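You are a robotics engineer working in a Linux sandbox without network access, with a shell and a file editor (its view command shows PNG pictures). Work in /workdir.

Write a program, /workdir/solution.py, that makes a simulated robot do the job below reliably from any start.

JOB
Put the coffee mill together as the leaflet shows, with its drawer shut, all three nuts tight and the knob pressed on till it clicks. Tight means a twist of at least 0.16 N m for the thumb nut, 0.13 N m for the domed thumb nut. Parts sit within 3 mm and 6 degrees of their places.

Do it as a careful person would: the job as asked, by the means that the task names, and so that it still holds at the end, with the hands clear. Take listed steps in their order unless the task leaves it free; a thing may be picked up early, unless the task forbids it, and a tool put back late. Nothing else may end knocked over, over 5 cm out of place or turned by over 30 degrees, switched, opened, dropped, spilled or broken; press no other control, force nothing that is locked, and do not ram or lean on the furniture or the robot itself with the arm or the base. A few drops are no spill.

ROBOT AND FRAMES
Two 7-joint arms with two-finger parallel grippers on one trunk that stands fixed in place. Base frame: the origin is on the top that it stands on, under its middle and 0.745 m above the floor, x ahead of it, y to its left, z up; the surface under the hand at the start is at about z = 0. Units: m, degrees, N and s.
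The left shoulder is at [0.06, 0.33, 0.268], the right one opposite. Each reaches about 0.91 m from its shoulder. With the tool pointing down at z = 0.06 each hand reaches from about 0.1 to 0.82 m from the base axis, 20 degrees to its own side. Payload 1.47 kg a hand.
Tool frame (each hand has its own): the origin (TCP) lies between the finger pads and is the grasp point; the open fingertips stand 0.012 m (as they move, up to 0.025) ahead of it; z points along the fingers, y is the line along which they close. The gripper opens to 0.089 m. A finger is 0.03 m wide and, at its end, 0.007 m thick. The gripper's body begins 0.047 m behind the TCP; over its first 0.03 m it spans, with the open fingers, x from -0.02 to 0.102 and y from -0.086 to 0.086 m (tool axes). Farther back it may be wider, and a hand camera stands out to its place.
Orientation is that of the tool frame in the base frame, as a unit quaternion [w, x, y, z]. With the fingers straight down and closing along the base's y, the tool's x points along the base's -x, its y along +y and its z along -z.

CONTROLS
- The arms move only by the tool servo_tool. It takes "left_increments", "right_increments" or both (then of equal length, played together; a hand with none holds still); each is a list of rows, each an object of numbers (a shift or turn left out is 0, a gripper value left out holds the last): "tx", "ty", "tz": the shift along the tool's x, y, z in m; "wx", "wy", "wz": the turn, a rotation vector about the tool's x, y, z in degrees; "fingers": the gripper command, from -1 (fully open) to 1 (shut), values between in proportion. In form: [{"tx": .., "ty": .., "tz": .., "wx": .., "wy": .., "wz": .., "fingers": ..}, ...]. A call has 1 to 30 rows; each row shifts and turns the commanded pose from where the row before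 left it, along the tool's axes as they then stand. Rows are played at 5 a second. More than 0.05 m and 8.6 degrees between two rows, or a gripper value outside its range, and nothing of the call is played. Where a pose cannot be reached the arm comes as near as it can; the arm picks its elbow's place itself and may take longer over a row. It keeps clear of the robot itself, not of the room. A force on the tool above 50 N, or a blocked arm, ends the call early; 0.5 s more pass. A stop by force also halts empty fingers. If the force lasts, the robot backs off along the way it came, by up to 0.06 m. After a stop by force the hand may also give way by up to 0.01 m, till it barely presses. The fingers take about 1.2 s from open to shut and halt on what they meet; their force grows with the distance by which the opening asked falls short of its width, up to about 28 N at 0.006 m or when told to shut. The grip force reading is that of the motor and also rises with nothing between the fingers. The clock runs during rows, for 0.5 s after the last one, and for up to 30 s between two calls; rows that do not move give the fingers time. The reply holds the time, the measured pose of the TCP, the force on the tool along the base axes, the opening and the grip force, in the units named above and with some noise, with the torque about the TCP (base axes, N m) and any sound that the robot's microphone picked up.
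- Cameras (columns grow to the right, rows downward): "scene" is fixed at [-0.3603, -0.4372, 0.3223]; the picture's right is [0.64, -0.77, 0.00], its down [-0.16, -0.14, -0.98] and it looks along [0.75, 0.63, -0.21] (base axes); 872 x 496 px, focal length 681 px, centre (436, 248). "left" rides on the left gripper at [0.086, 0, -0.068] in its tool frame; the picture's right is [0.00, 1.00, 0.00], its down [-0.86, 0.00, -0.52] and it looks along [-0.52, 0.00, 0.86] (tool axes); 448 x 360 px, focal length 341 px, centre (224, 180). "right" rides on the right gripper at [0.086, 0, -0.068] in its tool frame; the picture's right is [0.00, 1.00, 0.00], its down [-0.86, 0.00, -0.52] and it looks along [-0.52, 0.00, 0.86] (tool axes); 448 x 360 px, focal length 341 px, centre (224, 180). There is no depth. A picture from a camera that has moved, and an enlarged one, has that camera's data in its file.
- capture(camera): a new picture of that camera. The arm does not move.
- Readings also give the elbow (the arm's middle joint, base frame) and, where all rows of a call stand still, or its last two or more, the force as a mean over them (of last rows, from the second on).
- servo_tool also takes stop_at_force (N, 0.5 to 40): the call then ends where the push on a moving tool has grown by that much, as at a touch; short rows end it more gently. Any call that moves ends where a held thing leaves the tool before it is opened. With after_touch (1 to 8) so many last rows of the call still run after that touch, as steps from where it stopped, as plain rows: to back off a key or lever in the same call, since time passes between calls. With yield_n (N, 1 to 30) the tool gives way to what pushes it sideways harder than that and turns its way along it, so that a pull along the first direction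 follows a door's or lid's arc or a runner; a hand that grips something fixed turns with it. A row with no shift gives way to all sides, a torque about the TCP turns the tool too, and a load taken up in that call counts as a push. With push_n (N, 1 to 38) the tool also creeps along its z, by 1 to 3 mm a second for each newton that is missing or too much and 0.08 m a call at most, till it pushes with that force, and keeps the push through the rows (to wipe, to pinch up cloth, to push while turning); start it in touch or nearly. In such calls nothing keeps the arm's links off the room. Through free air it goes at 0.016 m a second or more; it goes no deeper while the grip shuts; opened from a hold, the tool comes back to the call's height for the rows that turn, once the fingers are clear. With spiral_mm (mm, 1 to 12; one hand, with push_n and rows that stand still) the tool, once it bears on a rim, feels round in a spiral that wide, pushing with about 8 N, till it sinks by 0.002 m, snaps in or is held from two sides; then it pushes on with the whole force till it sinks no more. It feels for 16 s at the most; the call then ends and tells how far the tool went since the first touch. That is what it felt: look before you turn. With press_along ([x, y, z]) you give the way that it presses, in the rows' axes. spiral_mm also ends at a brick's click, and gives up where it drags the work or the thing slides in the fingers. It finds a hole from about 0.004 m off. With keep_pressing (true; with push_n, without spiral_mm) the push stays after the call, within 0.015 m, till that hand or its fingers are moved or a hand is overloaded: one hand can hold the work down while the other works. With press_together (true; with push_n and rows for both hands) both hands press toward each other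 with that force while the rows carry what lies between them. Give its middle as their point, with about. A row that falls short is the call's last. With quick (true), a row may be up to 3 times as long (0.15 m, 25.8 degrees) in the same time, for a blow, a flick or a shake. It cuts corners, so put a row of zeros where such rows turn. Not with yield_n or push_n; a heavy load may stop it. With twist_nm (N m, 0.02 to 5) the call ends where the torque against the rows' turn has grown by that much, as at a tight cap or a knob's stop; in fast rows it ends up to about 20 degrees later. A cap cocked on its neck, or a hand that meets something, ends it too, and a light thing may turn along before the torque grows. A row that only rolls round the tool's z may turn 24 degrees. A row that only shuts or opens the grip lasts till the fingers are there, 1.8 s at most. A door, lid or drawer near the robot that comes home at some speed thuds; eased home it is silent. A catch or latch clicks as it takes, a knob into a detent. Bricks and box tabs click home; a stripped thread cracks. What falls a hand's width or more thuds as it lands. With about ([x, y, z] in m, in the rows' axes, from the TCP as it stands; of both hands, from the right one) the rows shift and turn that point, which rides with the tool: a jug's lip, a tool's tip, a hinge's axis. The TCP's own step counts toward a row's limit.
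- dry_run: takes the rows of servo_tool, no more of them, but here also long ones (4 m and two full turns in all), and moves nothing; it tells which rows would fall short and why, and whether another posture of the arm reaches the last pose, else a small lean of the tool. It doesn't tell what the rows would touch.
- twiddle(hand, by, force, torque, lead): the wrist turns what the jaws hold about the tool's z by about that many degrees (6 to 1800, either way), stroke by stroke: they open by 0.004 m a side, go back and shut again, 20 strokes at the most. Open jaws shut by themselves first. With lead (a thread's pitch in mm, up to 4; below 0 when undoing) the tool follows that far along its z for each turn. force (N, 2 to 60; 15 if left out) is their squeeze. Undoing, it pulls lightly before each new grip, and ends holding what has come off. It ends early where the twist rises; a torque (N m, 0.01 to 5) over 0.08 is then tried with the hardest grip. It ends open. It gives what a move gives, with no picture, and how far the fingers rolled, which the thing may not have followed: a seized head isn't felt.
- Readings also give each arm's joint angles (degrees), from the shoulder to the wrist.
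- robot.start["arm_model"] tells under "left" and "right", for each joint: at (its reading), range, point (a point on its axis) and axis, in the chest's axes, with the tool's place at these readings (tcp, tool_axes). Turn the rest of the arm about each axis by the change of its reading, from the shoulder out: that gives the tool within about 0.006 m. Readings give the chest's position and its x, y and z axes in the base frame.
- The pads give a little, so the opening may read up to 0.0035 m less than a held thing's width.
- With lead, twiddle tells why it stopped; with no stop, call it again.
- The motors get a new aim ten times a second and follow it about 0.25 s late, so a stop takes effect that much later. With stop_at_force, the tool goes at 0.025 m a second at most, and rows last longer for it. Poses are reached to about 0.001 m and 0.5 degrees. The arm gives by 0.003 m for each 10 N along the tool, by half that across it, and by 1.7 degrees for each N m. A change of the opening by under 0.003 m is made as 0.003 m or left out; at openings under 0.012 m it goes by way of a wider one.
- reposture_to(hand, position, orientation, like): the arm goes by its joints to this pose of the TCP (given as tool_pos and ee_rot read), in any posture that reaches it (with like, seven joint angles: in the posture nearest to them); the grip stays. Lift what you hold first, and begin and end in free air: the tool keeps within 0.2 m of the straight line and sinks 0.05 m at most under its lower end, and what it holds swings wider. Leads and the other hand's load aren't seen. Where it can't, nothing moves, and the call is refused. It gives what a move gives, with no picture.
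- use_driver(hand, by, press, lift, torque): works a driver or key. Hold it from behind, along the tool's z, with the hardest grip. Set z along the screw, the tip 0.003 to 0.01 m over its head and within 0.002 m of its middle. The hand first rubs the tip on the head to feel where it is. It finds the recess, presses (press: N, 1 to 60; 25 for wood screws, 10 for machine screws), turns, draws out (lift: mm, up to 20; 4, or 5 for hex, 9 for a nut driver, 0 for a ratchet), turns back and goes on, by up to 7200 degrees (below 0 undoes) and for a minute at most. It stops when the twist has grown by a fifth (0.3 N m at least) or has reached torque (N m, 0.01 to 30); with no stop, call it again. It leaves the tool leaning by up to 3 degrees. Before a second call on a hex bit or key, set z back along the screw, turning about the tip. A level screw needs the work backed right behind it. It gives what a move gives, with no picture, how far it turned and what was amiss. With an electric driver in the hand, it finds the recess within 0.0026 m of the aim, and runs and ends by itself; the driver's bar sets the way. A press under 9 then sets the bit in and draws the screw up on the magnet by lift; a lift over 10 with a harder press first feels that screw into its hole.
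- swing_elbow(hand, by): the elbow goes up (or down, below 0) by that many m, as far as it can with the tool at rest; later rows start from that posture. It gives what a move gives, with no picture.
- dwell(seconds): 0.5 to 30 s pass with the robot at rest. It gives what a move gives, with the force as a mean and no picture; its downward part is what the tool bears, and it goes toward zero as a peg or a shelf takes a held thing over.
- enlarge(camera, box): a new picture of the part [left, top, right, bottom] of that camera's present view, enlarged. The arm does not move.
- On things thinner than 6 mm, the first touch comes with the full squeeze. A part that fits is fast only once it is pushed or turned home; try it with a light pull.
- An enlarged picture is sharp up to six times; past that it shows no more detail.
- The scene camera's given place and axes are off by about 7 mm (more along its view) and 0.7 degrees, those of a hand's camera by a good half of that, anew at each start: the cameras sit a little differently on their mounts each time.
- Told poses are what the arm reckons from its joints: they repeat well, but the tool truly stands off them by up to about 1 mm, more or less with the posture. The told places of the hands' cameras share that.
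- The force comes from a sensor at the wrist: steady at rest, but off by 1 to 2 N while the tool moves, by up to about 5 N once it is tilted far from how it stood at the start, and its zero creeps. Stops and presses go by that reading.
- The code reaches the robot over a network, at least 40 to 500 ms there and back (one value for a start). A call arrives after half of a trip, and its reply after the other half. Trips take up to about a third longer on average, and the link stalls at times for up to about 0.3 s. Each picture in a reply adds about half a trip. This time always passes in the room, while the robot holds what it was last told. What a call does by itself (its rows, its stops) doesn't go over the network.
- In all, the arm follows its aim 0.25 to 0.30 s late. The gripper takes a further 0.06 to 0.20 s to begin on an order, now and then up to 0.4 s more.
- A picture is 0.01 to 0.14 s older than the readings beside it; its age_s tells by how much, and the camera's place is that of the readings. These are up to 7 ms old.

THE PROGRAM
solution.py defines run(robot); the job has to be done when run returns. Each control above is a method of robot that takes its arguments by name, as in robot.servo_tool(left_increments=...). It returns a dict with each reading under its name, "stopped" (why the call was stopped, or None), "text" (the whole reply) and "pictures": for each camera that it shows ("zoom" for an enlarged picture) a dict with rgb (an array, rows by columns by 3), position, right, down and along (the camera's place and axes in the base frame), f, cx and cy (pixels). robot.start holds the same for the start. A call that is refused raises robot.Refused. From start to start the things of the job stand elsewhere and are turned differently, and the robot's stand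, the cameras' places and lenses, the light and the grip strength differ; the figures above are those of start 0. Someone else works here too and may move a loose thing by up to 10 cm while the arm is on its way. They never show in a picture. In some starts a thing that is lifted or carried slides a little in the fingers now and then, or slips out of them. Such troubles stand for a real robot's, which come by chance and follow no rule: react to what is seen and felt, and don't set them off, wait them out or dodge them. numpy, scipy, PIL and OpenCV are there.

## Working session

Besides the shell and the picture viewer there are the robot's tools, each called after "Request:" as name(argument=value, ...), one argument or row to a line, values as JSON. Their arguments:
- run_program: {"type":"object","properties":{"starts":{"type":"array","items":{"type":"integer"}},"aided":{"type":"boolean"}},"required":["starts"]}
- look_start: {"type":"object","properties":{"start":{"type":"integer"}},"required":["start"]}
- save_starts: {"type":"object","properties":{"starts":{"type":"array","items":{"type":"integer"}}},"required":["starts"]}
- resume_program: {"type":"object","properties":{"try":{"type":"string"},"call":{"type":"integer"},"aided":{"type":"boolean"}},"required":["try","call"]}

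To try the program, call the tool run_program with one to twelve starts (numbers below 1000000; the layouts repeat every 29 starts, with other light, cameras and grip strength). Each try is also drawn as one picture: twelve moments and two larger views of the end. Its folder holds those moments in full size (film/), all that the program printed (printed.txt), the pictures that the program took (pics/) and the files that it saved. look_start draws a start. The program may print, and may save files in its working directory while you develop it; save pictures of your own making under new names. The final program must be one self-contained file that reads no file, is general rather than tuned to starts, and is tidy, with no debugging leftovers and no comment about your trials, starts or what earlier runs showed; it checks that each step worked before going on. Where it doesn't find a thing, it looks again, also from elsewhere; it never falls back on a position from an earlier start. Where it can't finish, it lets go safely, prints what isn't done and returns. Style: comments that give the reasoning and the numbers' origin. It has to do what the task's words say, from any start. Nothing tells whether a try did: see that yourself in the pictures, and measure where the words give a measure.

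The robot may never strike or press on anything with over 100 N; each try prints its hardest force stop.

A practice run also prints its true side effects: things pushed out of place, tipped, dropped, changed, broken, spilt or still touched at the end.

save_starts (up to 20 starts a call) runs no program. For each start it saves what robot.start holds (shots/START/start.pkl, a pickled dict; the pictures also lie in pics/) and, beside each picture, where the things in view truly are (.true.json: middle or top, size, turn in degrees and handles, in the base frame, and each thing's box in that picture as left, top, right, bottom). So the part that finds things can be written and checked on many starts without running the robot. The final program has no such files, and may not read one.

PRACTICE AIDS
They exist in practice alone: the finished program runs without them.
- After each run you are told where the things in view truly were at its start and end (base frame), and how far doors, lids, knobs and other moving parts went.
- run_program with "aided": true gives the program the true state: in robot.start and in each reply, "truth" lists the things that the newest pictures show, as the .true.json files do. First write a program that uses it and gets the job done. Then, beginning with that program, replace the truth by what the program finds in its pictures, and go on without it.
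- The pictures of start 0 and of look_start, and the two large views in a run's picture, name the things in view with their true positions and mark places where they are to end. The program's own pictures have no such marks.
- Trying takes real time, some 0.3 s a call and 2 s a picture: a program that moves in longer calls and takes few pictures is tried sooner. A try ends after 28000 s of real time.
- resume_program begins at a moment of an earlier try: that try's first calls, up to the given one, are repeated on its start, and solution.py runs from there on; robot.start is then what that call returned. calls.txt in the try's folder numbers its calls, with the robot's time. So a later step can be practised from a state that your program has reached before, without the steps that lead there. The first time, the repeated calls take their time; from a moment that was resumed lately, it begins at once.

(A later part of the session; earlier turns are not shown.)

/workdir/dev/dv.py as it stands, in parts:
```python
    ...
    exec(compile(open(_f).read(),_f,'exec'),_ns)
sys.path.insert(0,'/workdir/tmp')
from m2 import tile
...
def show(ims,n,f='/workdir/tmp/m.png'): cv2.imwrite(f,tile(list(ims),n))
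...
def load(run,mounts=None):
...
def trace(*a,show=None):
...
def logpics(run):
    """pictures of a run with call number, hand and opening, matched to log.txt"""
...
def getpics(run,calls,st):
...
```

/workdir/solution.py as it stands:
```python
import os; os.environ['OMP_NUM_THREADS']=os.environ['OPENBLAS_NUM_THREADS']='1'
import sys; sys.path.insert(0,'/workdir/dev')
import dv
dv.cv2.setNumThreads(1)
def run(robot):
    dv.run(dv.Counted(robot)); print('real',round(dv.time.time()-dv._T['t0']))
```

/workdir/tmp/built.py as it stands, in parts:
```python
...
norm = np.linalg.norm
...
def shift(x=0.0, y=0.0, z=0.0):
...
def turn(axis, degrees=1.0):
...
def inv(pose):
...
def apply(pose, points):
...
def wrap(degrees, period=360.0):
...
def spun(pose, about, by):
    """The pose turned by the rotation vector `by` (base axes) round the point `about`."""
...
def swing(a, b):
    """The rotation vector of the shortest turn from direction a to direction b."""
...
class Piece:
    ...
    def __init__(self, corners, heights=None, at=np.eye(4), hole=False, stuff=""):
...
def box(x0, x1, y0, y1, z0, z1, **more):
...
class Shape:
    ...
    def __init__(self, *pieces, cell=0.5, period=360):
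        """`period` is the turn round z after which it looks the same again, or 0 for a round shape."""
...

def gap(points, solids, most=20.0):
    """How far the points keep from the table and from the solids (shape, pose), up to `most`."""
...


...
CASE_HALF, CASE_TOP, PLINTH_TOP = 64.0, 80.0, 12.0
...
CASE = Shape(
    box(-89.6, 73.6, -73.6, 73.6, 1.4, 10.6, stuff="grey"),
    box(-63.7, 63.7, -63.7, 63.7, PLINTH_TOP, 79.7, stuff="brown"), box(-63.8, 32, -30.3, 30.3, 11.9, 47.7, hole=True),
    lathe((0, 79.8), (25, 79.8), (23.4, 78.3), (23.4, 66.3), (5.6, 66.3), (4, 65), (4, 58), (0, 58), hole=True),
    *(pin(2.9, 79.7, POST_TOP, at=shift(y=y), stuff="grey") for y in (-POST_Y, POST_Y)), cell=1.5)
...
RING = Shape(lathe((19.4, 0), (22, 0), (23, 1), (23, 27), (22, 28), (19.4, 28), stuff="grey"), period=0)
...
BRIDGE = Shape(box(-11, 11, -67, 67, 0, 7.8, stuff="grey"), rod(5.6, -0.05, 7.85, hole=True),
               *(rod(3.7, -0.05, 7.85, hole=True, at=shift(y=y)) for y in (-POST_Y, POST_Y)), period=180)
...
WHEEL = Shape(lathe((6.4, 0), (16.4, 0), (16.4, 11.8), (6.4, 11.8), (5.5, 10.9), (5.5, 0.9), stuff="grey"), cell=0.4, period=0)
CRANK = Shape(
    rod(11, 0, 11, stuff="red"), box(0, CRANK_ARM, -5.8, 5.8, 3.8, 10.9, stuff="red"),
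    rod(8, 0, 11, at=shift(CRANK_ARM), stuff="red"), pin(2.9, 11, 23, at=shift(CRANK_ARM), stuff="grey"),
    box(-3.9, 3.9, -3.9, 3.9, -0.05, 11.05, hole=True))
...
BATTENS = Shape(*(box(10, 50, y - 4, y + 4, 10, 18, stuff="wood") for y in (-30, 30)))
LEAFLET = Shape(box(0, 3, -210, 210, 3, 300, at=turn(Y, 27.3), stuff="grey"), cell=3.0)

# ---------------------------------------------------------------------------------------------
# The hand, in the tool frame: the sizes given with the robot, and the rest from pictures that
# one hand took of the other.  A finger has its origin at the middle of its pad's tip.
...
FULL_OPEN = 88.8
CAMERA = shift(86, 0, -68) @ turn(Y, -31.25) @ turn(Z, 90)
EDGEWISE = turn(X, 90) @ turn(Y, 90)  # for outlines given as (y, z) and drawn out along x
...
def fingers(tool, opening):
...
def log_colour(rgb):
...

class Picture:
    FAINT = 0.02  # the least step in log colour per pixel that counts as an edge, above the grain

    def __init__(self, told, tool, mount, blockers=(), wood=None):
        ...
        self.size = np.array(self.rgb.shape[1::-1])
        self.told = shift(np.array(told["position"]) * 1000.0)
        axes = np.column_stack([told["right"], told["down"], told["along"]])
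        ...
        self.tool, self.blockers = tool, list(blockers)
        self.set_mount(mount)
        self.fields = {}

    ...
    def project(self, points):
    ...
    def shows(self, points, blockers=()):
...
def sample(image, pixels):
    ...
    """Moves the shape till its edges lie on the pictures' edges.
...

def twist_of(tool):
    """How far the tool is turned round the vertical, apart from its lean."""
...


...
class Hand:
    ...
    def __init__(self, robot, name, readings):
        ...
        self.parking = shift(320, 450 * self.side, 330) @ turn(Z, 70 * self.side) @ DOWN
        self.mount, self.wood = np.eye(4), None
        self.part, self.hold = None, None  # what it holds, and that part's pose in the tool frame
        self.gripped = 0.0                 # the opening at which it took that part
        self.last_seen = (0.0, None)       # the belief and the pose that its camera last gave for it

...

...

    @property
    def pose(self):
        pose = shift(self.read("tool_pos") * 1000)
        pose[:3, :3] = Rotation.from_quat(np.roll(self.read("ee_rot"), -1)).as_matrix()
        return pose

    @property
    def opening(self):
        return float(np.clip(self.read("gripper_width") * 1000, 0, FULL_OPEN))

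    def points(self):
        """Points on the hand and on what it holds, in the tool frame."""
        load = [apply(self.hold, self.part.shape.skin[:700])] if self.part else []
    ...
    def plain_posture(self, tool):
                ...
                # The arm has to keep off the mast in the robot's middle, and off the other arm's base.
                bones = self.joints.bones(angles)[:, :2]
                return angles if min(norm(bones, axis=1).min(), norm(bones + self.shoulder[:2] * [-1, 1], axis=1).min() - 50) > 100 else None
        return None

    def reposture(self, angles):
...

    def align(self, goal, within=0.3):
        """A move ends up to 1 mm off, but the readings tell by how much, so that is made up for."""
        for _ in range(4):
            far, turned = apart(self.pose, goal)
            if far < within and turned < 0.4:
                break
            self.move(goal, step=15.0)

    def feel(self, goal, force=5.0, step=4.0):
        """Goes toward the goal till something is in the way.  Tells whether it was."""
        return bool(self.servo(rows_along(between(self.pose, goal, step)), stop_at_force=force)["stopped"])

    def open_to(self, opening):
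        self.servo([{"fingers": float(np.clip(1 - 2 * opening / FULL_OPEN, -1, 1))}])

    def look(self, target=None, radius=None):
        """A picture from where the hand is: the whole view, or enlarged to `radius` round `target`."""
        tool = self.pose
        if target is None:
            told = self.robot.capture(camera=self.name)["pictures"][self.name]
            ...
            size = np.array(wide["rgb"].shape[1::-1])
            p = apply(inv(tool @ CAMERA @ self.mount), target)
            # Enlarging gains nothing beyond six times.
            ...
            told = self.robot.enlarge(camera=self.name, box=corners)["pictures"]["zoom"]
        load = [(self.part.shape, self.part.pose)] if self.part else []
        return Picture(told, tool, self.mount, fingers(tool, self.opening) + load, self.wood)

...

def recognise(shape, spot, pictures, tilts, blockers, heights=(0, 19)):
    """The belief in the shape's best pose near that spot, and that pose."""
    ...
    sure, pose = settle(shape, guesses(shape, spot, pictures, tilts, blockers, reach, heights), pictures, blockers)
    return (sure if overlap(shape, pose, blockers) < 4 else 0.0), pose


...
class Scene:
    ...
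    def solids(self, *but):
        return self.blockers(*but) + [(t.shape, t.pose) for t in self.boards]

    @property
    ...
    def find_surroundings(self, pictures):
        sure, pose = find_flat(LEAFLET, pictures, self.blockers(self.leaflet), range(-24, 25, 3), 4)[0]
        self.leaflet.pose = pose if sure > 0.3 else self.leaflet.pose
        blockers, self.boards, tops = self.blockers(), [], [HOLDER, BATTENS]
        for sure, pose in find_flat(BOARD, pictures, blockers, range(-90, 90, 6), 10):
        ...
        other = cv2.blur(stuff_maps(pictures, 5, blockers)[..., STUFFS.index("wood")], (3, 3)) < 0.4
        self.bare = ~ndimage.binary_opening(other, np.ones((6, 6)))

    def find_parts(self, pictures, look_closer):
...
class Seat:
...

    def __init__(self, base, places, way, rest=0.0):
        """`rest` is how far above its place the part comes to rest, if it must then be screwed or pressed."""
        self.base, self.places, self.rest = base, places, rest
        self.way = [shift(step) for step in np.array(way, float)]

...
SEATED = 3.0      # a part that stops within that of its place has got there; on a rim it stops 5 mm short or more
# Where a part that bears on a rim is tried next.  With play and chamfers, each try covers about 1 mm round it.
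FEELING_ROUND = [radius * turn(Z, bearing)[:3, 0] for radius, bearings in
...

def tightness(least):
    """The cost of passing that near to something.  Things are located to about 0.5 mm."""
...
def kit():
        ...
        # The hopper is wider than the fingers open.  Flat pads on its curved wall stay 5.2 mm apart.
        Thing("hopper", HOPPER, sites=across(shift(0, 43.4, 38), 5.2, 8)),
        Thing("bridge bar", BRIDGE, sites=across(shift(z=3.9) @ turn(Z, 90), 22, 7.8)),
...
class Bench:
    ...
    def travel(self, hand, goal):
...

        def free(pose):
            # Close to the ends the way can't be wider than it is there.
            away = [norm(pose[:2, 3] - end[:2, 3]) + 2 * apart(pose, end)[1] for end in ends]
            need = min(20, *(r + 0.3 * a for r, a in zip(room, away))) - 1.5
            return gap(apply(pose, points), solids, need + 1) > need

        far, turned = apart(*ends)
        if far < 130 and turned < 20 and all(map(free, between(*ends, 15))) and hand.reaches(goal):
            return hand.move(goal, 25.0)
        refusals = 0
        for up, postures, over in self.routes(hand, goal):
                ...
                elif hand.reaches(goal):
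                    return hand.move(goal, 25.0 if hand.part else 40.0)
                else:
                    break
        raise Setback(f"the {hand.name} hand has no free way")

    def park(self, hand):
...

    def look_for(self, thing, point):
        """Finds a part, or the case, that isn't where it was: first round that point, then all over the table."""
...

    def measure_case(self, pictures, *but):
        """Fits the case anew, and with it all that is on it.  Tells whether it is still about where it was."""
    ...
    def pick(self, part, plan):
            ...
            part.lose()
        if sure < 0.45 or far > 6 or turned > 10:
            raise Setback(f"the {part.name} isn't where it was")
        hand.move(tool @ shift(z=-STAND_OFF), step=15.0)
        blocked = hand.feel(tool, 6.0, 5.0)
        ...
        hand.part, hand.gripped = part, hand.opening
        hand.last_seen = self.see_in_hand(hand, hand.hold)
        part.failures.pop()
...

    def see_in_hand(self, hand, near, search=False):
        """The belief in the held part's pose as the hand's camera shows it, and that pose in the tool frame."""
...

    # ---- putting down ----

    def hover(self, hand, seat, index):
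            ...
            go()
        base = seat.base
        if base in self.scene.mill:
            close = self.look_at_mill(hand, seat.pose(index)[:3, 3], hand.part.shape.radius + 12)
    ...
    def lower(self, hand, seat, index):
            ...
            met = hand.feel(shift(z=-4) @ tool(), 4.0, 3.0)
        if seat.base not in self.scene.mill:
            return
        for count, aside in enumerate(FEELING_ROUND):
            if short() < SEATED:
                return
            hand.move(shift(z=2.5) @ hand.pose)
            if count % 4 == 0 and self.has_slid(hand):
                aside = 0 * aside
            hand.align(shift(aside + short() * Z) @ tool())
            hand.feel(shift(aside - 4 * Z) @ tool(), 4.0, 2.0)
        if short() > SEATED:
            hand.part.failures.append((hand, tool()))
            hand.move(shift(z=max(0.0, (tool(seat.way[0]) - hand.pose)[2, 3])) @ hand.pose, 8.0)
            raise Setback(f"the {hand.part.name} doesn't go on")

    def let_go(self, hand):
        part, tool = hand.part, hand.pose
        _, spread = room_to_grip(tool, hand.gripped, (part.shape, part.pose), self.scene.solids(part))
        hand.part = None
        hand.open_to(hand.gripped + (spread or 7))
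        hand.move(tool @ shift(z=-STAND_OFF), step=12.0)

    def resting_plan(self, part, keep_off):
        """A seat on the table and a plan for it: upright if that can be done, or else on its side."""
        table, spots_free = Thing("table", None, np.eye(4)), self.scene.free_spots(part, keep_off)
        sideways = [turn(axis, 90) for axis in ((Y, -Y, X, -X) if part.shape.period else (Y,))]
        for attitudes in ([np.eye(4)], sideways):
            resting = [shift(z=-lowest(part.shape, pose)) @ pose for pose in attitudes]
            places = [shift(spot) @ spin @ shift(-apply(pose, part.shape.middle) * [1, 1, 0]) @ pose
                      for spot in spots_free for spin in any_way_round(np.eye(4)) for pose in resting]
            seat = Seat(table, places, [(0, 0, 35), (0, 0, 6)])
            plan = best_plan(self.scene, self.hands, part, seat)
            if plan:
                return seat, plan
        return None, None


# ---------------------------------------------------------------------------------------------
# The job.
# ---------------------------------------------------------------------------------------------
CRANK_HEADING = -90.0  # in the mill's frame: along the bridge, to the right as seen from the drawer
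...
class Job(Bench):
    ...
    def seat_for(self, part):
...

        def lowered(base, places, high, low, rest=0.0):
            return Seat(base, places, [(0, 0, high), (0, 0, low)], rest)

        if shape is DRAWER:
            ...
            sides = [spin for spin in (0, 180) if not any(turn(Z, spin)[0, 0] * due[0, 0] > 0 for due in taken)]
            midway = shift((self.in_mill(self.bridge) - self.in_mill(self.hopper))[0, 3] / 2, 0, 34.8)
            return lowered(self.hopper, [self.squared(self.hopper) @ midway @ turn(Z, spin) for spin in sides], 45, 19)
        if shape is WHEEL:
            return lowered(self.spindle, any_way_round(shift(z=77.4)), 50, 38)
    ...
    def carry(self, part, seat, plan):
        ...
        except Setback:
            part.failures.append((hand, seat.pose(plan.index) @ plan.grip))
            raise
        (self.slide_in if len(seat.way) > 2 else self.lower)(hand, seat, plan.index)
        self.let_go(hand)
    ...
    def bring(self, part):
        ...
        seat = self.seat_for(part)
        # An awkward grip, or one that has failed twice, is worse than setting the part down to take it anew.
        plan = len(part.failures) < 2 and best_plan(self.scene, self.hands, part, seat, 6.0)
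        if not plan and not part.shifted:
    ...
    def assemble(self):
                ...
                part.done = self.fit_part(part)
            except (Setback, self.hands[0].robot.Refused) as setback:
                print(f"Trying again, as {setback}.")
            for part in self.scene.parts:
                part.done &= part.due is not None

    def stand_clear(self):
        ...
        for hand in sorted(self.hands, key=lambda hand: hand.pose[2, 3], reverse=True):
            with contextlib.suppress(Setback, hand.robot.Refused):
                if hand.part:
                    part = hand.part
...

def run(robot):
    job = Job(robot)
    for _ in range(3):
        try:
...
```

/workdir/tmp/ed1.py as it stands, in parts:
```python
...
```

```bash
cd /workdir && cat > tmp/cm2.py <<'E'
import sys,re; sys.path.insert(0,'/workdir/dev')
from dv import *
run,hand=sys.argv[1:3]
os.system(f'python3 tmp/cm.py {run} 0 0')
rows={r[0]:r for r in pickle.load(open('tmp/cm.pkl','rb'))}
st=pickle.load(open(glob.glob(f'runs/{run}/state_s8.pkl')[0],'rb')); L=logpics(run)
H={h['name']:h for h in st['hands']}[hand]
K=kit()
states=[(int(re.search(r'saved (s\d+) at call (\d+)',l).group(2)),re.search(r'saved (s\d+)',l).group(1)) for l in open(f'runs/{run}/printed.txt') if 'saved s' in l]
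sets=[]
for l in open(f'runs/{run}/printed.txt'):
    m=re.match(r'#(\d+) case ',l)
    if m and int(m.group(1))>states[0][0]:
        n=int(m.group(1)); ks=[k for k in sorted(L) if k<=n][-6:][::2]
        if ks[-1]-ks[0]<8 and all(rows[k][1]==hand and rows[k][2]=='servo_tool' for k in ks):
            nm=[s for c,s in states if c<n][-1]; s=pickle.load(open(f'runs/{run}/state_{nm}.pkl','rb'))
            sets.append((ks,[(t.shape,p[0]) for t,p in zip(K,s['parts']) if p[1] is not None]))
for mode in ('camera','tool','toolpos'):
    G=[]
    for ks,bl in sets:
        P=getpics(run,ks,st)
        for p in P:
            T=rows[p.n][3]
            if mode=='tool': p.told=T@CAMERA
            if mode=='toolpos':
                C=p.told@inv(CAMERA); C[:3,3]=T[:3,3]; p.told=C@CAMERA
            p.set_mount(H['mount']); p.blockers+=bl
        G.append([st['case'].copy(),P])
    out=[]
    for g,(ks,_) in zip(G,sets):
        T=fit(CASE,g[0],g[1],(4,3,2,1.2,.8,.6),(5,5,2,.1,.1,3)); out.append([*T[:3,3],heading(T[:,0]),twist_of(rows[ks[0]][3]),agreement(CASE,T,g[1]),ks[0]])
    out=np.array(out); print(mode); 
    if mode!='toolpos': print(out)
    # remove what a constant mount error explains
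    a=np.radians(out[:,4]); A=np.zeros((2*len(a),4)); A[::2]=np.c_[a*0+1,a*0,np.cos(a),-np.sin(a)]; A[1::2]=np.c_[a*0,a*0+1,np.sin(a),np.cos(a)]
    y=out[:,:2].ravel(); c=np.linalg.lstsq(A,y)[0]; print('fit',c,'resid',(y-A@c).std().round(2),'z',out[:,2].std().round(2),'yaw',out[:,3].std().round(3),'agree',out[:,5].mean().round(3))
E
python3 tmp/cm2.py 025_start3 right; python3 tmp/cm2.py 025_start7 left
```

```text
camera
[[ 347.77   91.15    0.62    0.13  179.88    0.85  305.  ]
 [ 347.35   91.23    0.44    0.16 -180.      0.77  344.  ]
 [ 346.62   91.15    0.19   -0.04  -89.84    0.69  443.  ]
 [ 346.83   91.07    0.26    0.07  -89.84    0.8   486.  ]
 [ 347.67   90.66    0.91    0.01  135.59    0.76  522.  ]
 [ 347.54   90.84    0.61   -0.05  134.57    0.83  610.  ]
 [ 347.46   90.82    0.59   -0.16  110.68    0.8   661.  ]
 [ 347.35   91.      0.53   -0.08 -179.2     0.7   737.  ]
 [ 347.38   91.03    0.71   -0.08 -178.85    0.72  773.  ]
 [ 347.23   90.55   -0.09   -0.13   -0.34    0.75  810.  ]
 [ 347.01   90.53    0.58   -0.15   -2.86    0.77  833.  ]]
fit [347.21  90.81  -0.23  -0.31] resid 0.14 z 0.26 yaw 0.104 agree 0.767
tool
[[ 347.75   90.36    0.91    0.21  179.88    0.86  305.  ]
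 [ 347.21   90.09    0.87    0.08 -180.      0.78  344.  ]
 [ 347.78   88.97    0.24   -0.1   -89.84    0.69  443.  ]
 [ 347.49   89.45    0.44    0.02  -89.84    0.77  486.  ]
 [ 347.73   90.5     0.77   -0.03  135.59    0.76  522.  ]
 [ 347.56   90.53    0.75   -0.13  134.57    0.82  610.  ]
 [ 347.94   90.67    0.78   -0.15  110.68    0.81  661.  ]
 [ 347.27   90.03    0.77   -0.14 -179.2     0.68  737.  ]
 [ 347.1    90.05    0.75   -0.17 -178.85    0.68  773.  ]
 [ 349.26   89.51    0.35   -0.1    -0.34    0.74  810.  ]
 [ 349.22   89.57    0.73   -0.08   -2.86    0.78  833.  ]]
fit [348.12  89.86   0.83  -0.28] resid 0.2 z 0.21 yaw 0.109 agree 0.761
toolpos
fit [347.78  89.91   0.48  -0.28] resid 0.17 z 0.15 yaw 0.107 agree 0.763
camera
[[ 348.55   90.34   -0.06    0.14   45.03    0.75  327.  ]
 [ 348.71   90.33    0.35    0.14  179.76    0.84  385.  ]
 [ 348.46   90.03    0.18    0.14 -179.76    0.74  411.  ]
 [ 349.15   90.2     0.56    0.26  149.98    0.72  549.  ]
 [ 348.89   89.91    0.49    0.21  149.98    0.65  573.  ]
 [ 348.56   90.14    0.06    0.12   90.32    0.68  608.  ]
 [ 348.63   90.23    0.05    0.18   90.32    0.81  634.  ]
 [ 349.04   89.76    0.73    0.09  163.32    0.75  753.  ]
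 [ 348.5    90.09    0.15    0.04   44.52    0.78  790.  ]
 [ 348.48   90.32   -0.02   -0.03    8.38    0.75  897.  ]
 [ 348.48   90.28    0.09    0.05    8.38    0.78  907.  ]]
fit [348.7   90.23  -0.16   0.1 ] resid 0.17 z 0.25 yaw 0.078 agree 0.75
tool
[[ 348.64   91.03   -0.46    0.08   45.03    0.73  327.  ]
 [ 347.41   89.84    0.78   -0.07  179.76    0.86  385.  ]
 [ 347.06   90.17    0.34    0.19 -179.76    0.73  411.  ]
 [ 347.29   90.7    -0.17    0.3   149.98    0.69  549.  ]
 [ 347.34   90.41    0.04    0.19  149.98    0.67  573.  ]
 [ 347.84   91.24   -0.41    0.21   90.32    0.7   608.  ]
 [ 347.86   91.13   -0.43    0.21   90.32    0.82  634.  ]
 [ 347.44   90.05    0.63    0.03  163.32    0.75  753.  ]
 [ 348.25   90.67    0.2    -0.1    44.52    0.8   790.  ]
 [ 348.99   90.39   -0.08   -0.01    8.38    0.75  897.  ]
 [ 348.96   90.56   -0.2     0.11    8.38    0.77  907.  ]]
fit [348.1   90.21   0.83   0.19] resid 0.16 z 0.4 yaw 0.124 agree 0.753
toolpos
fit [348.21  90.4    0.47   0.1 ] resid 0.15 z 0.42 yaw 0.096 agree 0.751
```

```bash
cd /workdir && cat > tmp/cm3.py <<'E'
exec(open('tmp/cm2.py').read().split("for mode in")[0])
for mode in ('camera','tool'):
    G=[]
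    for ks,bl in sets:
        P=getpics(run,ks,st)
        for p in P:
            T=rows[p.n][3]
            if mode=='tool': p.told=T@CAMERA
            p.set_mount(H['mount']); p.blockers+=bl
        G.append(P)
    res=[]
    for P in G:
        T=fit(CASE,st['case'],P,(4,3,2,1.2,.8,.6),(5,5,2,.1,.1,3)); r=[]
        for p in P:
            U=fit(CASE,T,[p],(1,.8,.6,.6),(5,5,.001,.001,.001,.001),(),p.pose[:3,:3]); r.append((U-T)[:3,3]@p.pose[:3,:2])
        res.append(np.array(r)-np.mean(r,0))
    res=np.array(res); print(mode,'rms',np.sqrt((res**2).mean((0,1))),'about the mean',(res-res.mean(0)).std((0,1)))
E
python3 tmp/cm3.py 025_start3 right; python3 tmp/cm3.py 025_start7 left;  python3 tmp/cm3.py 025_start3 left;  python3 tmp/cm3.py 025_start7 right; python3 - <<'E'
import sys,re; sys.path.insert(0,'/workdir/dev')
from dv import *
# can d be explained by joint offsets + a constant mount?
for run,s in(('025_start3',3),('025_start7',7)):
  os.system(f'python3 tmp/cm.py {run} 0 0'); rows=pickle.load(open('tmp/cm.pkl','rb')); st=pickle.load(open(f'runs/{run}/state_found.pkl','rb'))
  for hand in('left','right'):
    J=Joints(st['arm_model'][hand],[0,0,.268]); A=[];y=[]
    for n,h,kind,T,C,q,o in rows:
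        if h!=hand: continue
        t,pts,ax=J.chain(np.array(q)); R=T[:3,:3]
        A.append(np.block([[np.radians(np.cross(ax,t[:3,3]-pts)).T,R,np.zeros((3,3))],[5*ax.T,np.zeros((3,3)),5*R]])); y.append(np.r_[(C-T)[:3,3],5*rotvec(C@inv(T))])
    A,y=np.vstack(A),np.concatenate(y); c=np.linalg.lstsq(A,y,rcond=1e-3)[0]
    print(run,hand,len(y)//6,'std',y.reshape(-1,6).std(0),'resid',(y-A@c).reshape(-1,6).std(0),'\n   ',c)
E
```

```text
camera rms [0.12 0.12] about the mean [0.1  0.11]
tool rms [0.17 0.12] about the mean [0.13 0.1 ]
camera rms [0.1 0.2] about the mean [0.1  0.09]
tool rms [0.14 0.15] about the mean [0.12 0.14]
camera rms [0.13 0.2 ] about the mean [0.13 0.19]
tool rms [0.22 0.2 ] about the mean [0.18 0.2 ]
camera rms [0.06 0.15] about the mean [0.06 0.15]
tool rms [0.1  0.12] about the mean [0.09 0.12]
025_start3 left 97 std [0.51 0.51 0.29 0.42 0.44 0.3 ] resid [0.3  0.25 0.26 0.35 0.26 0.3 ] 
    [-0.14  0.01  0.09  0.05  0.06  0.02 -0.06  0.69 -0.06 -0.83  0.01  0.11  0.06]
025_start3 right 150 std [0.56 0.44 0.24 0.45 0.51 0.28] resid [0.33 0.26 0.3  0.3  0.29 0.3 ] 
    [ 0.06  0.09  0.02 -0.11  0.09  0.06  0.03  0.7  -0.13  0.25  0.    0.11  0.03]
025_start7 left 207 std [0.52 0.4  0.31 0.43 0.5  0.28] resid [0.23 0.3  0.26 0.28 0.28 0.29] 
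    [ 0.02  0.05 -0.01 -0.13 -0.07  0.09  0.04  0.7   0.02  0.05  0.02  0.12 -0.04]
025_start7 right 117 std [0.57 0.4  0.22 0.45 0.49 0.31] resid [0.24 0.3  0.24 0.3  0.32 0.32] 
    [-0.1   0.06  0.01 -0.12  0.04 -0.   -0.07  0.69  0.01  0.82  0.    0.11 -0.07]
```

```bash
cd /workdir
cat > tmp/e.py <<'E'
import sys; sys.path.insert(0,'/workdir/tmp')
from ed1 import *
A,B,C,D,E_,F,G,H=[f'/workdir/src/{n}.py' for n in 'a_geom b_parts c_vision d_hand e_find f_grip g_work h_job'.split()]
# ---- shapes
sub(A,'''def gap(points, solids''','''class Vast(Shape):
    distance = Shape.exact  # too large for a table of distances


def gap(points, solids''')
sub(B,'''LEAFLET = Shape(box(0, 3, -210, 210, 3, 300, at=turn(Y, 27.3), stuff="grey"), cell=3.0)
''','''LEAFLET = Shape(box(0, 3, -210, 210, 3, 300, at=turn(Y, 27.3), stuff="grey"), cell=3.0)
WALL = Vast(box(0, 90, -1500, 1500, 0, 900), cell=30.0)
LEAFLET_DEPTH = 190.0  # from its foot to the end of its strut, which stands at the wall
''')
sub(B,"CAMERA = shift(86, 0, -68) @ turn(Y, -31.25) @ turn(Z, 90)","CAMERA = shift(86.6, 0, -68.2) @ turn(Y, -31.14) @ turn(Z, 90)")
# ---- pictures
sub(C,'''class Picture:
''','''def told_pose(told):
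    pose = shift(np.array(told["position"]) * 1000.0)
    pose[:3, :3] = Rotation.from_matrix(np.column_stack([told["right"], told["down"], told["along"]])).as_matrix()
    return pose


class Picture:
''')
between(C,'''        self.told = shift(np.array(told["position"])''','''        self.set_mount(mount)''','''        self.told, self.tool, self.blockers = told_pose(told), tool, list(blockers)
''')
# ---- hand
sub(D,'''        self.mount, self.wood = np.eye(4), None
''','''        self.mount, self.wood = np.eye(4), None
        self.error = np.zeros(3), np.zeros(3)  # the shift and the turn that the tool's readings lack
''')
between(D,'''    @property
    def pose(self):''','''    @property
    def opening''','''    @property
    def reckoned(self):
        pose = shift(self.read("tool_pos") * 1000)
        pose[:3, :3] = Rotation.from_quat(np.roll(self.read("ee_rot"), -1)).as_matrix()
        return pose

    @property
    def pose(self):
        pose = self.reckoned
        return shift(self.error[0]) @ spun(pose, pose[:3, 3], self.error[1])

''')
sub(D,'''                bones = self.joints.bones(angles)[:, :2]
                return angles if min(norm(bones, axis=1).min(), norm(bones + self.shoulder[:2] * [-1, 1], axis=1).min() - 50) > 100 else None
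''','''                bones = self.joints.bones(angles)[:, :2]
                mast, base = (norm(bones - axis, axis=1).min() for axis in (0, self.shoulder[:2] * [1, -1]))
                return angles if mast > 100 and base > 210 else None
''')
between(D,'''    def align(self''','''    def feel(self''','''    def align(self, goal, within=0.3):
        """A move ends up to 1 mm off, but the readings tell by how much, so that is made up for.

        If something is in the way, each try would only press harder.
        """
        at_rest = self.read("wrist_force")
        for _ in range(4):
            far, turned = apart(self.pose, goal)
            if far < within and turned < 0.4 or norm(self.read("wrist_force") - at_rest) > 3:
                break
            if self.servo(rows_along(between(self.pose, goal, 5.0)) + [{}, {}], stop_at_force=7.0)["stopped"]:
                break

''')
sub(D,'''        tool = self.pose
        if target is None:''','''        if target is None:''')
sub(D,"p = apply(inv(tool @ CAMERA @ self.mount), target)","p = apply(inv(self.pose @ CAMERA @ self.mount), target)")
sub(D,'''        load = [(self.part.shape, self.part.pose)] if self.part else []
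        return Picture''','''        # The tool's readings and the camera's place differ by up to 2 mm with the posture.  Things are
        # located from the camera's place, so the tool's pose is taken from it too.
        tool = told_pose(told) @ inv(CAMERA)
        self.error = (tool - self.reckoned)[:3, 3], rotvec(tool @ inv(self.reckoned))
        load = [(self.part.shape, tool @ self.hold)] if self.part else []
        return Picture''')
# ---- finding
sub(E_,'''def recognise(shape''','''def ribs_up(ring, pictures):
    """Whether the ribs inside the burr ring, which belong in its lower half, are in the upper one."""
    t = np.radians(np.arange(0, 360, 1.5))
    ripples = []
    for z in (8, 20):
        points, steps = apply(ring, np.c_[18.6 * np.cos(t), 18.6 * np.sin(t), np.full(len(t), z)]), [0.0]
        for picture in pictures:
            seen = picture.shows(points, [(RING, ring)])
            grey = sample(log_colour(picture.rgb)[..., 0], picture.project(points)[None])[0]
            steps += list(np.abs(grey - (np.roll(grey, 4) + np.roll(grey, -4)) / 2)[seen])
        ripples.append(np.median(steps))
    return ripples[1] > 1.5 * ripples[0]


def recognise(shape''')
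sub(E_,'''    return (sure if overlap(shape, pose, blockers) < 4 else 0.0), pose
''','''    if shape in (RING, BRIDGE, WHEEL):
        # Their outlines are the same either way up, and only for the ring does it matter.
        over = shift(shape.middle) @ turn(X, 180) @ shift(-shape.middle)
        pose = pose @ over if tilt_of(pose) > 90 else pose
        pose = pose @ over if shape is RING and ribs_up(pose, pictures) else pose
    return (sure if overlap(shape, pose, blockers) < 4 else 0.0), pose
''')
sub(E_,'''        return self.blockers(*but) + [(t.shape, t.pose) for t in self.boards]
''','''        wall = [] if self.leaflet.pose is None else [(WALL, shift(self.leaflet.pose[0, 3] + LEAFLET_DEPTH))]
        return self.blockers(*but) + [(t.shape, t.pose) for t in self.boards] + wall
''')
sub(E_,'''        self.leaflet.pose = pose if sure > 0.3 else self.leaflet.pose
''','''        if sure < 0.3:
            raise Setback("the leaflet wasn't found")
        self.leaflet.pose = pose
''')
sub(E_,'''        self.bare = ~ndimage.binary_opening(other, np.ones((6, 6)))
''','''        self.bare = ~ndimage.binary_opening(other, np.ones((6, 6))) & (CELLS[..., 0] < self.leaflet.pose[0, 3] + 60)
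''')
# ---- work
between(G,'''        def free(pose):''','''        refusals = 0''','''        def free(pose):
            # Close to the ends the way can't be wider than it is there.
            away = [norm(pose[:2, 3] - end[:2, 3]) + 2 * apart(pose, end)[1] for end in ends]
            need = min(20, *(min(r - 1, r / 2, 5) + 0.3 * a for r, a in zip(room, away))) - 0.5
            return gap(apply(pose, points), solids, need + 1) > need

        far, turned = apart(*ends)
        if far < 130 and turned < 20 and all(map(free, between(*ends, 15))) and hand.reaches(goal):
            return hand.move(goal, 25.0)
''')
sub(G,'''                    return hand.move(goal, 25.0 if hand.part else 40.0)
                else:
                    break
        raise Setback(f"the {hand.name} hand has no free way")
''','''                    return self.descend(hand, goal)
                else:
                    break
        raise Setback(f"the {hand.name} hand has no free way")

    def descend(self, hand, goal):
        """The last of the way down is felt, since something may have been moved there."""
        low = np.clip(130 - apply(goal, hand.points())[:, 2].min(), 0, (hand.pose - goal)[2, 3])
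        low *= low > 10
        if (hand.pose - goal)[2, 3] > low + 3:
            hand.move(shift(z=low) @ goal, 25.0 if hand.part else 40.0)
        if low and hand.feel(goal, 8.0, 5.0):
            hand.move(shift(z=max(0.0, 200 - hand.pose[2, 3])) @ hand.pose, 25.0)
            raise Obstructed(f"the {hand.name} hand met something on its way down")
''')
sub(D,'''def twist_of(tool):''','''class Obstructed(Setback):
    """Something is where nothing was known to be."""


class Lost(Setback):
    """A search of the whole table was in vain."""


def twist_of(tool):''')
between(G,'''    def look_for(self''','''    def measure_case(self''','''    def look_on_mill(self, part, point):
        """Looks for a part that has come to lie on the mill: at that point, and where its colours show."""
        shape, blockers, top = part.shape, self.scene.blockers(), apply(self.scene.case.pose, 110 * Z)
        pictures = self.look_closer(top, 105, blockers=[])
        self.measure_case(pictures)
        levels = [stuff_maps(pictures, height, blockers) for height in (CASE_TOP + 8, 115, 138)]
        for maps in levels:
            maps[~footprint(CASE, self.scene.case.pose, 10)] = 0
        for spot in (point[:2], *spots(shape, levels, 3)):
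            sure, pose = recognise(shape, spot, pictures, (0, 40 if shape.period else 180), blockers, (60, 160))
            trace("on mill", part.name, spot, round(sure, 2), show=(pictures, [(shape, pose)]))
            if sure > 0.5:
                part.pose = pose
                return True
        return False

    def look_for(self, thing, point):
        """Finds a part, or the case, that isn't where it was: first round that point, then all over the table."""
        scene = self.scene
        hand = next((hand for hand in self.hands if hand.part), self.hand_for(point))
        over_mill = thing is not scene.case and norm(point[:2] - scene.case.pose[:2, 3]) < 130 and point[2] > 60
        for survey in (None, (340, 75, (230, 450)), (400, 62, (190, 490))):
            pictures = [] if not survey else sum(self.survey(*survey).values(), [])
            for _ in range(0 if survey else 3):
                self.view(hand, point * [1, 1, 0], 400, twist_of(hand.pose), 72, pictures)
                pictures.append(hand.look())
            if thing is scene.case and scene.find_case(pictures):
                return
            if over_mill and not survey and self.look_on_mill(thing, point):
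                return
            scene.find_parts(pictures, self.look_closer)
            if thing is not scene.case and thing.pose is not None:
                return
        raise Lost(f"the {thing.name} is nowhere to be seen")

    def measure(self, part, pictures, slack=None):
        """Fits a resting part anew.  A tilt too small to be told from none is taken as none."""
        shape, blockers = part.shape, self.scene.blockers(part)
        pose = fit(shape, part.pose, pictures, (4, 3, 2, 1.5, 1.2, 0.8, 0.6), slack, blockers)
        if tilt_of(pose) < max(1.2, 80 / shape.radius):
            pose = spun(pose, apply(pose, shape.middle), swing(pose[:3, 2], Z))
            pose = fit(shape, pose, pictures, (0.8, 0.6, 0.5), (5, 5, 5, 0.01, 0.01, 10), blockers)
        sure = agreement(shape, pose, pictures, blockers)
        if not shape.period:
            # Any turn of a round part on its axis is an accident of the fit.
            pose[:3, :3] = (turn(swing(part.pose[:3, 2], pose[:3, 2])) @ part.pose)[:3, :3]
        return sure, pose

''')
sub(G,'''        if sure < 0.45 or far > 6 or turned > 10:
            raise''','''        if sure < 0.45 or far > 6 or turned > 10:
            part.failures.pop()
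            raise''')
between(G,'''    def see_in_hand(self''','''    # ---- putting down ----''','''    def see_in_hand(self, hand, near, search=False, slack=(2, 0.2, 2, 0.5, 6, 1)):
        """The belief in the held part's pose as the hand's camera shows it, and that pose in the tool frame.

        Between flat pads a part can only slide in their plane, and swing round the line across them.
        """
        shape = hand.part.shape
        picture = hand.look(apply(hand.pose @ near, shape.middle), shape.radius + 10)
        tool = picture.tool
        picture.blockers = fingers(tool, hand.opening) + self.scene.blockers(hand.part)
        starts = [tool @ near]
        if search:
            shifts = lattice(1.5, (-12, 12), (0, 0), (-6, 15)) @ tool[:3, :3].T
            swung = [spun(starts[0], apply(tool, 18 * Z), by * tool[:3, 1]) for by in range(-18, 19, 6)]
            merits = [scan(shape, pose, shifts, [picture], 1.2) for pose in swung]
            starts += [shift(shifts[merits[i].argmax()]) @ swung[i] for i in np.argsort(-np.max(merits, 1))[:4]]
        poses = [fit(shape, pose, [picture], (2.5, 1.5, 1, 0.6, 0.4, 0.3), slack, (), tool[:3, :3]) for pose in starts]
        # A big swing needs good evidence.
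        sure, pose = max(((agreement(shape, pose, [picture]), pose) for pose in poses),
                         key=lambda found: found[0] - apart(found[1], starts[0])[1] / 150)
        change = inv(tool) @ pose @ inv(near)
        trace("in hand", round(sure, 2), apply(change, apply(near, shape.middle)) - apply(near, shape.middle), rotvec(change), show=([picture], [(shape, pose)]))
        return sure, inv(tool) @ pose

    def slide_seen(self, hand):
        """The belief and the pose that the camera gives for the held part, if that has slid in the fingers."""
        sure_before, before = hand.last_seen
        sure, seen = self.see_in_hand(hand, before)
        if sure < 0.85 * sure_before:
            sure, seen = self.see_in_hand(hand, before, search=True)
        centre = shift(hand.part.shape.middle)
        far, turned = apart(seen @ centre, before @ centre)
        # One picture places a part to about 0.7 mm and 1.5 degrees.
        return (sure, seen) if (far > 1.8 or turned > 4) and sure > 0.65 * sure_before else None

    def has_slid(self, hand):
        """Tells whether the held part has slid in the fingers, and allows for it."""
        slid = self.slide_seen(hand)
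        if slid:
            hand.hold, hand.last_seen = slid[1] @ inv(hand.last_seen[1]) @ hand.hold, slid
            hand.part.pose = hand.pose @ hand.hold
        return bool(slid)

''')
sub(G,"hand.last_seen = self.see_in_hand(hand, hand.hold)","hand.last_seen = self.see_in_hand(hand, hand.hold, slack=(2, 1, 2, 3, 6, 3))")
between(G,'''        base = seat.base
        if base in self.scene.mill:''','''    def let_go(self''','''        if seat.base not in self.scene.mill:
            return
        close = self.look_at_mill(hand, seat.pose(index)[:3, 3], hand.part.shape.radius + 12)
        for thing in (seat.base, *seat.beside):
            slack, blockers = (1, 1, 1, 0.01, 0.01, 2 if thing.shape in (CRANK, BRIDGE) else 0.01), self.scene.blockers(thing, hand.part)
            pose = fit(thing.shape, thing.pose, close, (2.5, 1.5, 1, 0.6, 0.4), slack, blockers)
            trace("base", thing.name, round(agreement(thing.shape, pose, close, blockers), 2), (pose - thing.pose)[:3, 3], rotvec(pose @ inv(thing.pose))[2], show=(close, [(thing.shape, pose)]))
            if thing is self.scene.case:
                self.scene.move_mill(pose)
            thing.pose = pose
        self.has_slid(hand)

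    def lower(self, hand, seat, index):
        """Lowers the held part on to its seat by feel."""
        shape = hand.part.shape

        def tool(step=np.eye(4)):
            return seat.pose(index, step) @ inv(hand.hold)

        def short():
            return (hand.pose - tool())[2, 3]

        def rise():
            hand.move(shift(z=max(0.0, (tool(seat.way[0]) - hand.pose)[2, 3])) @ hand.pose, 8.0)

        for doubt in (True, False):
            hand.align(tool(seat.way[0]))
            met = hand.feel(tool(seat.way[-1]), 4.0, 5.0)
            if doubt and self.slide_seen(hand):
                # Down here the mill hides much of the part, and there is no room to set it right.
                rise()
                self.has_slid(hand)
                continue
            if not met:
                hand.align(tool(seat.way[-1]))
                met = hand.feel(shift(z=-4) @ tool(), 4.0, 3.0)
            trace("fed", met, (hand.pose - tool())[:3, 3])
            break
        if seat.base not in self.scene.mill:
            return
        for count, (aside, round_by) in enumerate(feeling_round(shape)):
            if short() < SEATED:
                return
            hand.move(shift(z=2.5) @ hand.pose)
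            if count % 6 == 0 and self.slide_seen(hand):
                break
            there = shift(aside) @ spun(tool(), apply(seat.pose(index), shape.middle), round_by * Z)
            hand.align(shift(z=short()) @ there)
            hand.feel(shift(z=-4) @ there, 4.0, 2.0)
            trace("felt round", aside, round_by, (hand.pose - tool())[:3, 3], hand.read("wrist_force"))
        else:
            hand.part.failures += [(hand, tool())] * (short() > SEATED)
        if short() > SEATED:
            rise()
            raise Setback(f"the {hand.part.name} doesn't go on")

''')
between(F,'''# Where a part that bears on a rim''','''def tightness''','''

def feeling_round(shape):
    """The shifts and turns with which a part that bears on a rim is tried.

    With play and chamfers, each try covers about 1 mm round it.  A long part is also turned by as much at its ends.
    """
    for radius, bearings in ((1.2, (90, 270, 0, 180)), (2.2, (45, 225, 135, 315, 90, 270, 0, 180))):
        for bearing in bearings:
            yield radius * turn(Z, bearing)[:3, 0], 0.0
        for sign in (1, -1) if shape.period else ():
            yield np.zeros(3), sign * np.degrees(radius / shape.radius)


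''')
sub(F,'''    def __init__(self, base, places, way, rest=0.0):
        """`rest` is how far above its place the part comes to rest, if it must then be screwed or pressed."""
        self.base, self.places, self.rest = base, places, rest
''','''    def __init__(self, base, places, way, rest=0.0, beside=()):
        """`rest` is how far above its place the part comes to rest, if it must then be screwed or pressed.

        `beside` are other things that the places depend on.
        """
        self.base, self.places, self.rest, self.beside = base, places, rest, beside
''')
sub(F,'''sites=across(shift(0, 43.4, 38), 5.2, 8)),''','''sites=across(shift(0, 43.4, 38), 5.2, 8) + round_by(27, 0, 13, 1.0)),''')
# ---- job
sub(H,'''        def lowered(base, places, high, low, rest=0.0):
            return Seat(base, places, [(0, 0, high), (0, 0, low)], rest)
''','''        def lowered(base, places, high, low, rest=0.0, beside=()):
            return Seat(base, places, [(0, 0, high), (0, 0, low)], rest, beside)
''')
between(H,'''            midway = shift((self.in_mill(self.bridge)''','''        if shape is WHEEL''','''            bridge = self.in_mill(self.bridge)
            midway = self.squared(self.hopper) @ shift((bridge - self.in_mill(self.hopper))[0, 3] / 2, 0, 34.8)
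            places = [midway @ turn(Z, wrap(heading(bridge[:, 0]), 180) + spin) for spin in sides]
            return lowered(self.hopper, places, 45, 19, beside=[self.bridge])
''')
sub(H,'''            part.failures.append((hand, seat.pose(plan.index) @ plan.grip))
            raise
''','''            part.failures.append((hand, (seat.pose(plan.index) if hand.part else plan.start) @ plan.grip))
            raise
        if seat.beside:
            seat.places = self.seat_for(part).places
''')
sub(H,'''one that has failed twice, is worse''','''one that keeps failing, is worse''')
sub(H,"len(part.failures) < 2 and","len(part.failures) < 3 and")
between(H,'''            except (Setback, self.hands[0].robot.Refused) as setback:
                print(f"Trying''','''            for part in self.scene.parts:
                part.done''','''            except (Setback, self.hands[0].robot.Refused) as setback:
                print(f"Trying again, as {setback}.")
                tries[part] += 4 * isinstance(setback, Lost)
''')
between(H,'''            with contextlib.suppress(Setback, hand.robot.Refused):
                if hand.part:''','''

def run(robot)''','''            for step in (self.set_aside, self.put_down, self.park):
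                with contextlib.suppress(Setback, hand.robot.Refused):
                    if hand.part or step == self.park:
                        step(hand)

    def set_aside(self, hand):
        aside, moving = self.resting_plan(hand.part, [])
        if moving:
            self.carry(hand.part, aside, moving)

    def put_down(self, hand):
        hand.feel(shift(z=-lowest(hand.part.shape, hand.part.pose) - 3) @ hand.pose, 4.0, 5.0)
        self.let_go(hand)
''')
E
python3 tmp/e.py && python3 dev/build.py tmp/built.py && python3 -c "
import sys; sys.path.insert(0,'dev'); import dv"
```

```text
2277 lines
```

```bash
cd /workdir && wc -l src/*.py dev/*.py && ls runs | tail -20
```

```text
   259 src/a_geom.py
   120 src/b_parts.py
   293 src/c_vision.py
   248 src/d_hand.py
   294 src/e_find.py
   181 src/f_grip.py
   422 src/g_work.py
   473 src/h_job.py
    11 dev/build.py
    39 dev/collect1.py
   169 dev/dv.py
    46 dev/ex.py
     6 dev/full.py
  2561 total
010_start27
010_start9
011_start0
012_start0
013_start7
014_start7
015_start7
016_start7
017_start7
018_start7
019_start7
020_start7
021_start7
022_start7
023_start7
024_start7
025_start0
025_start1
025_start3
025_start7
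```

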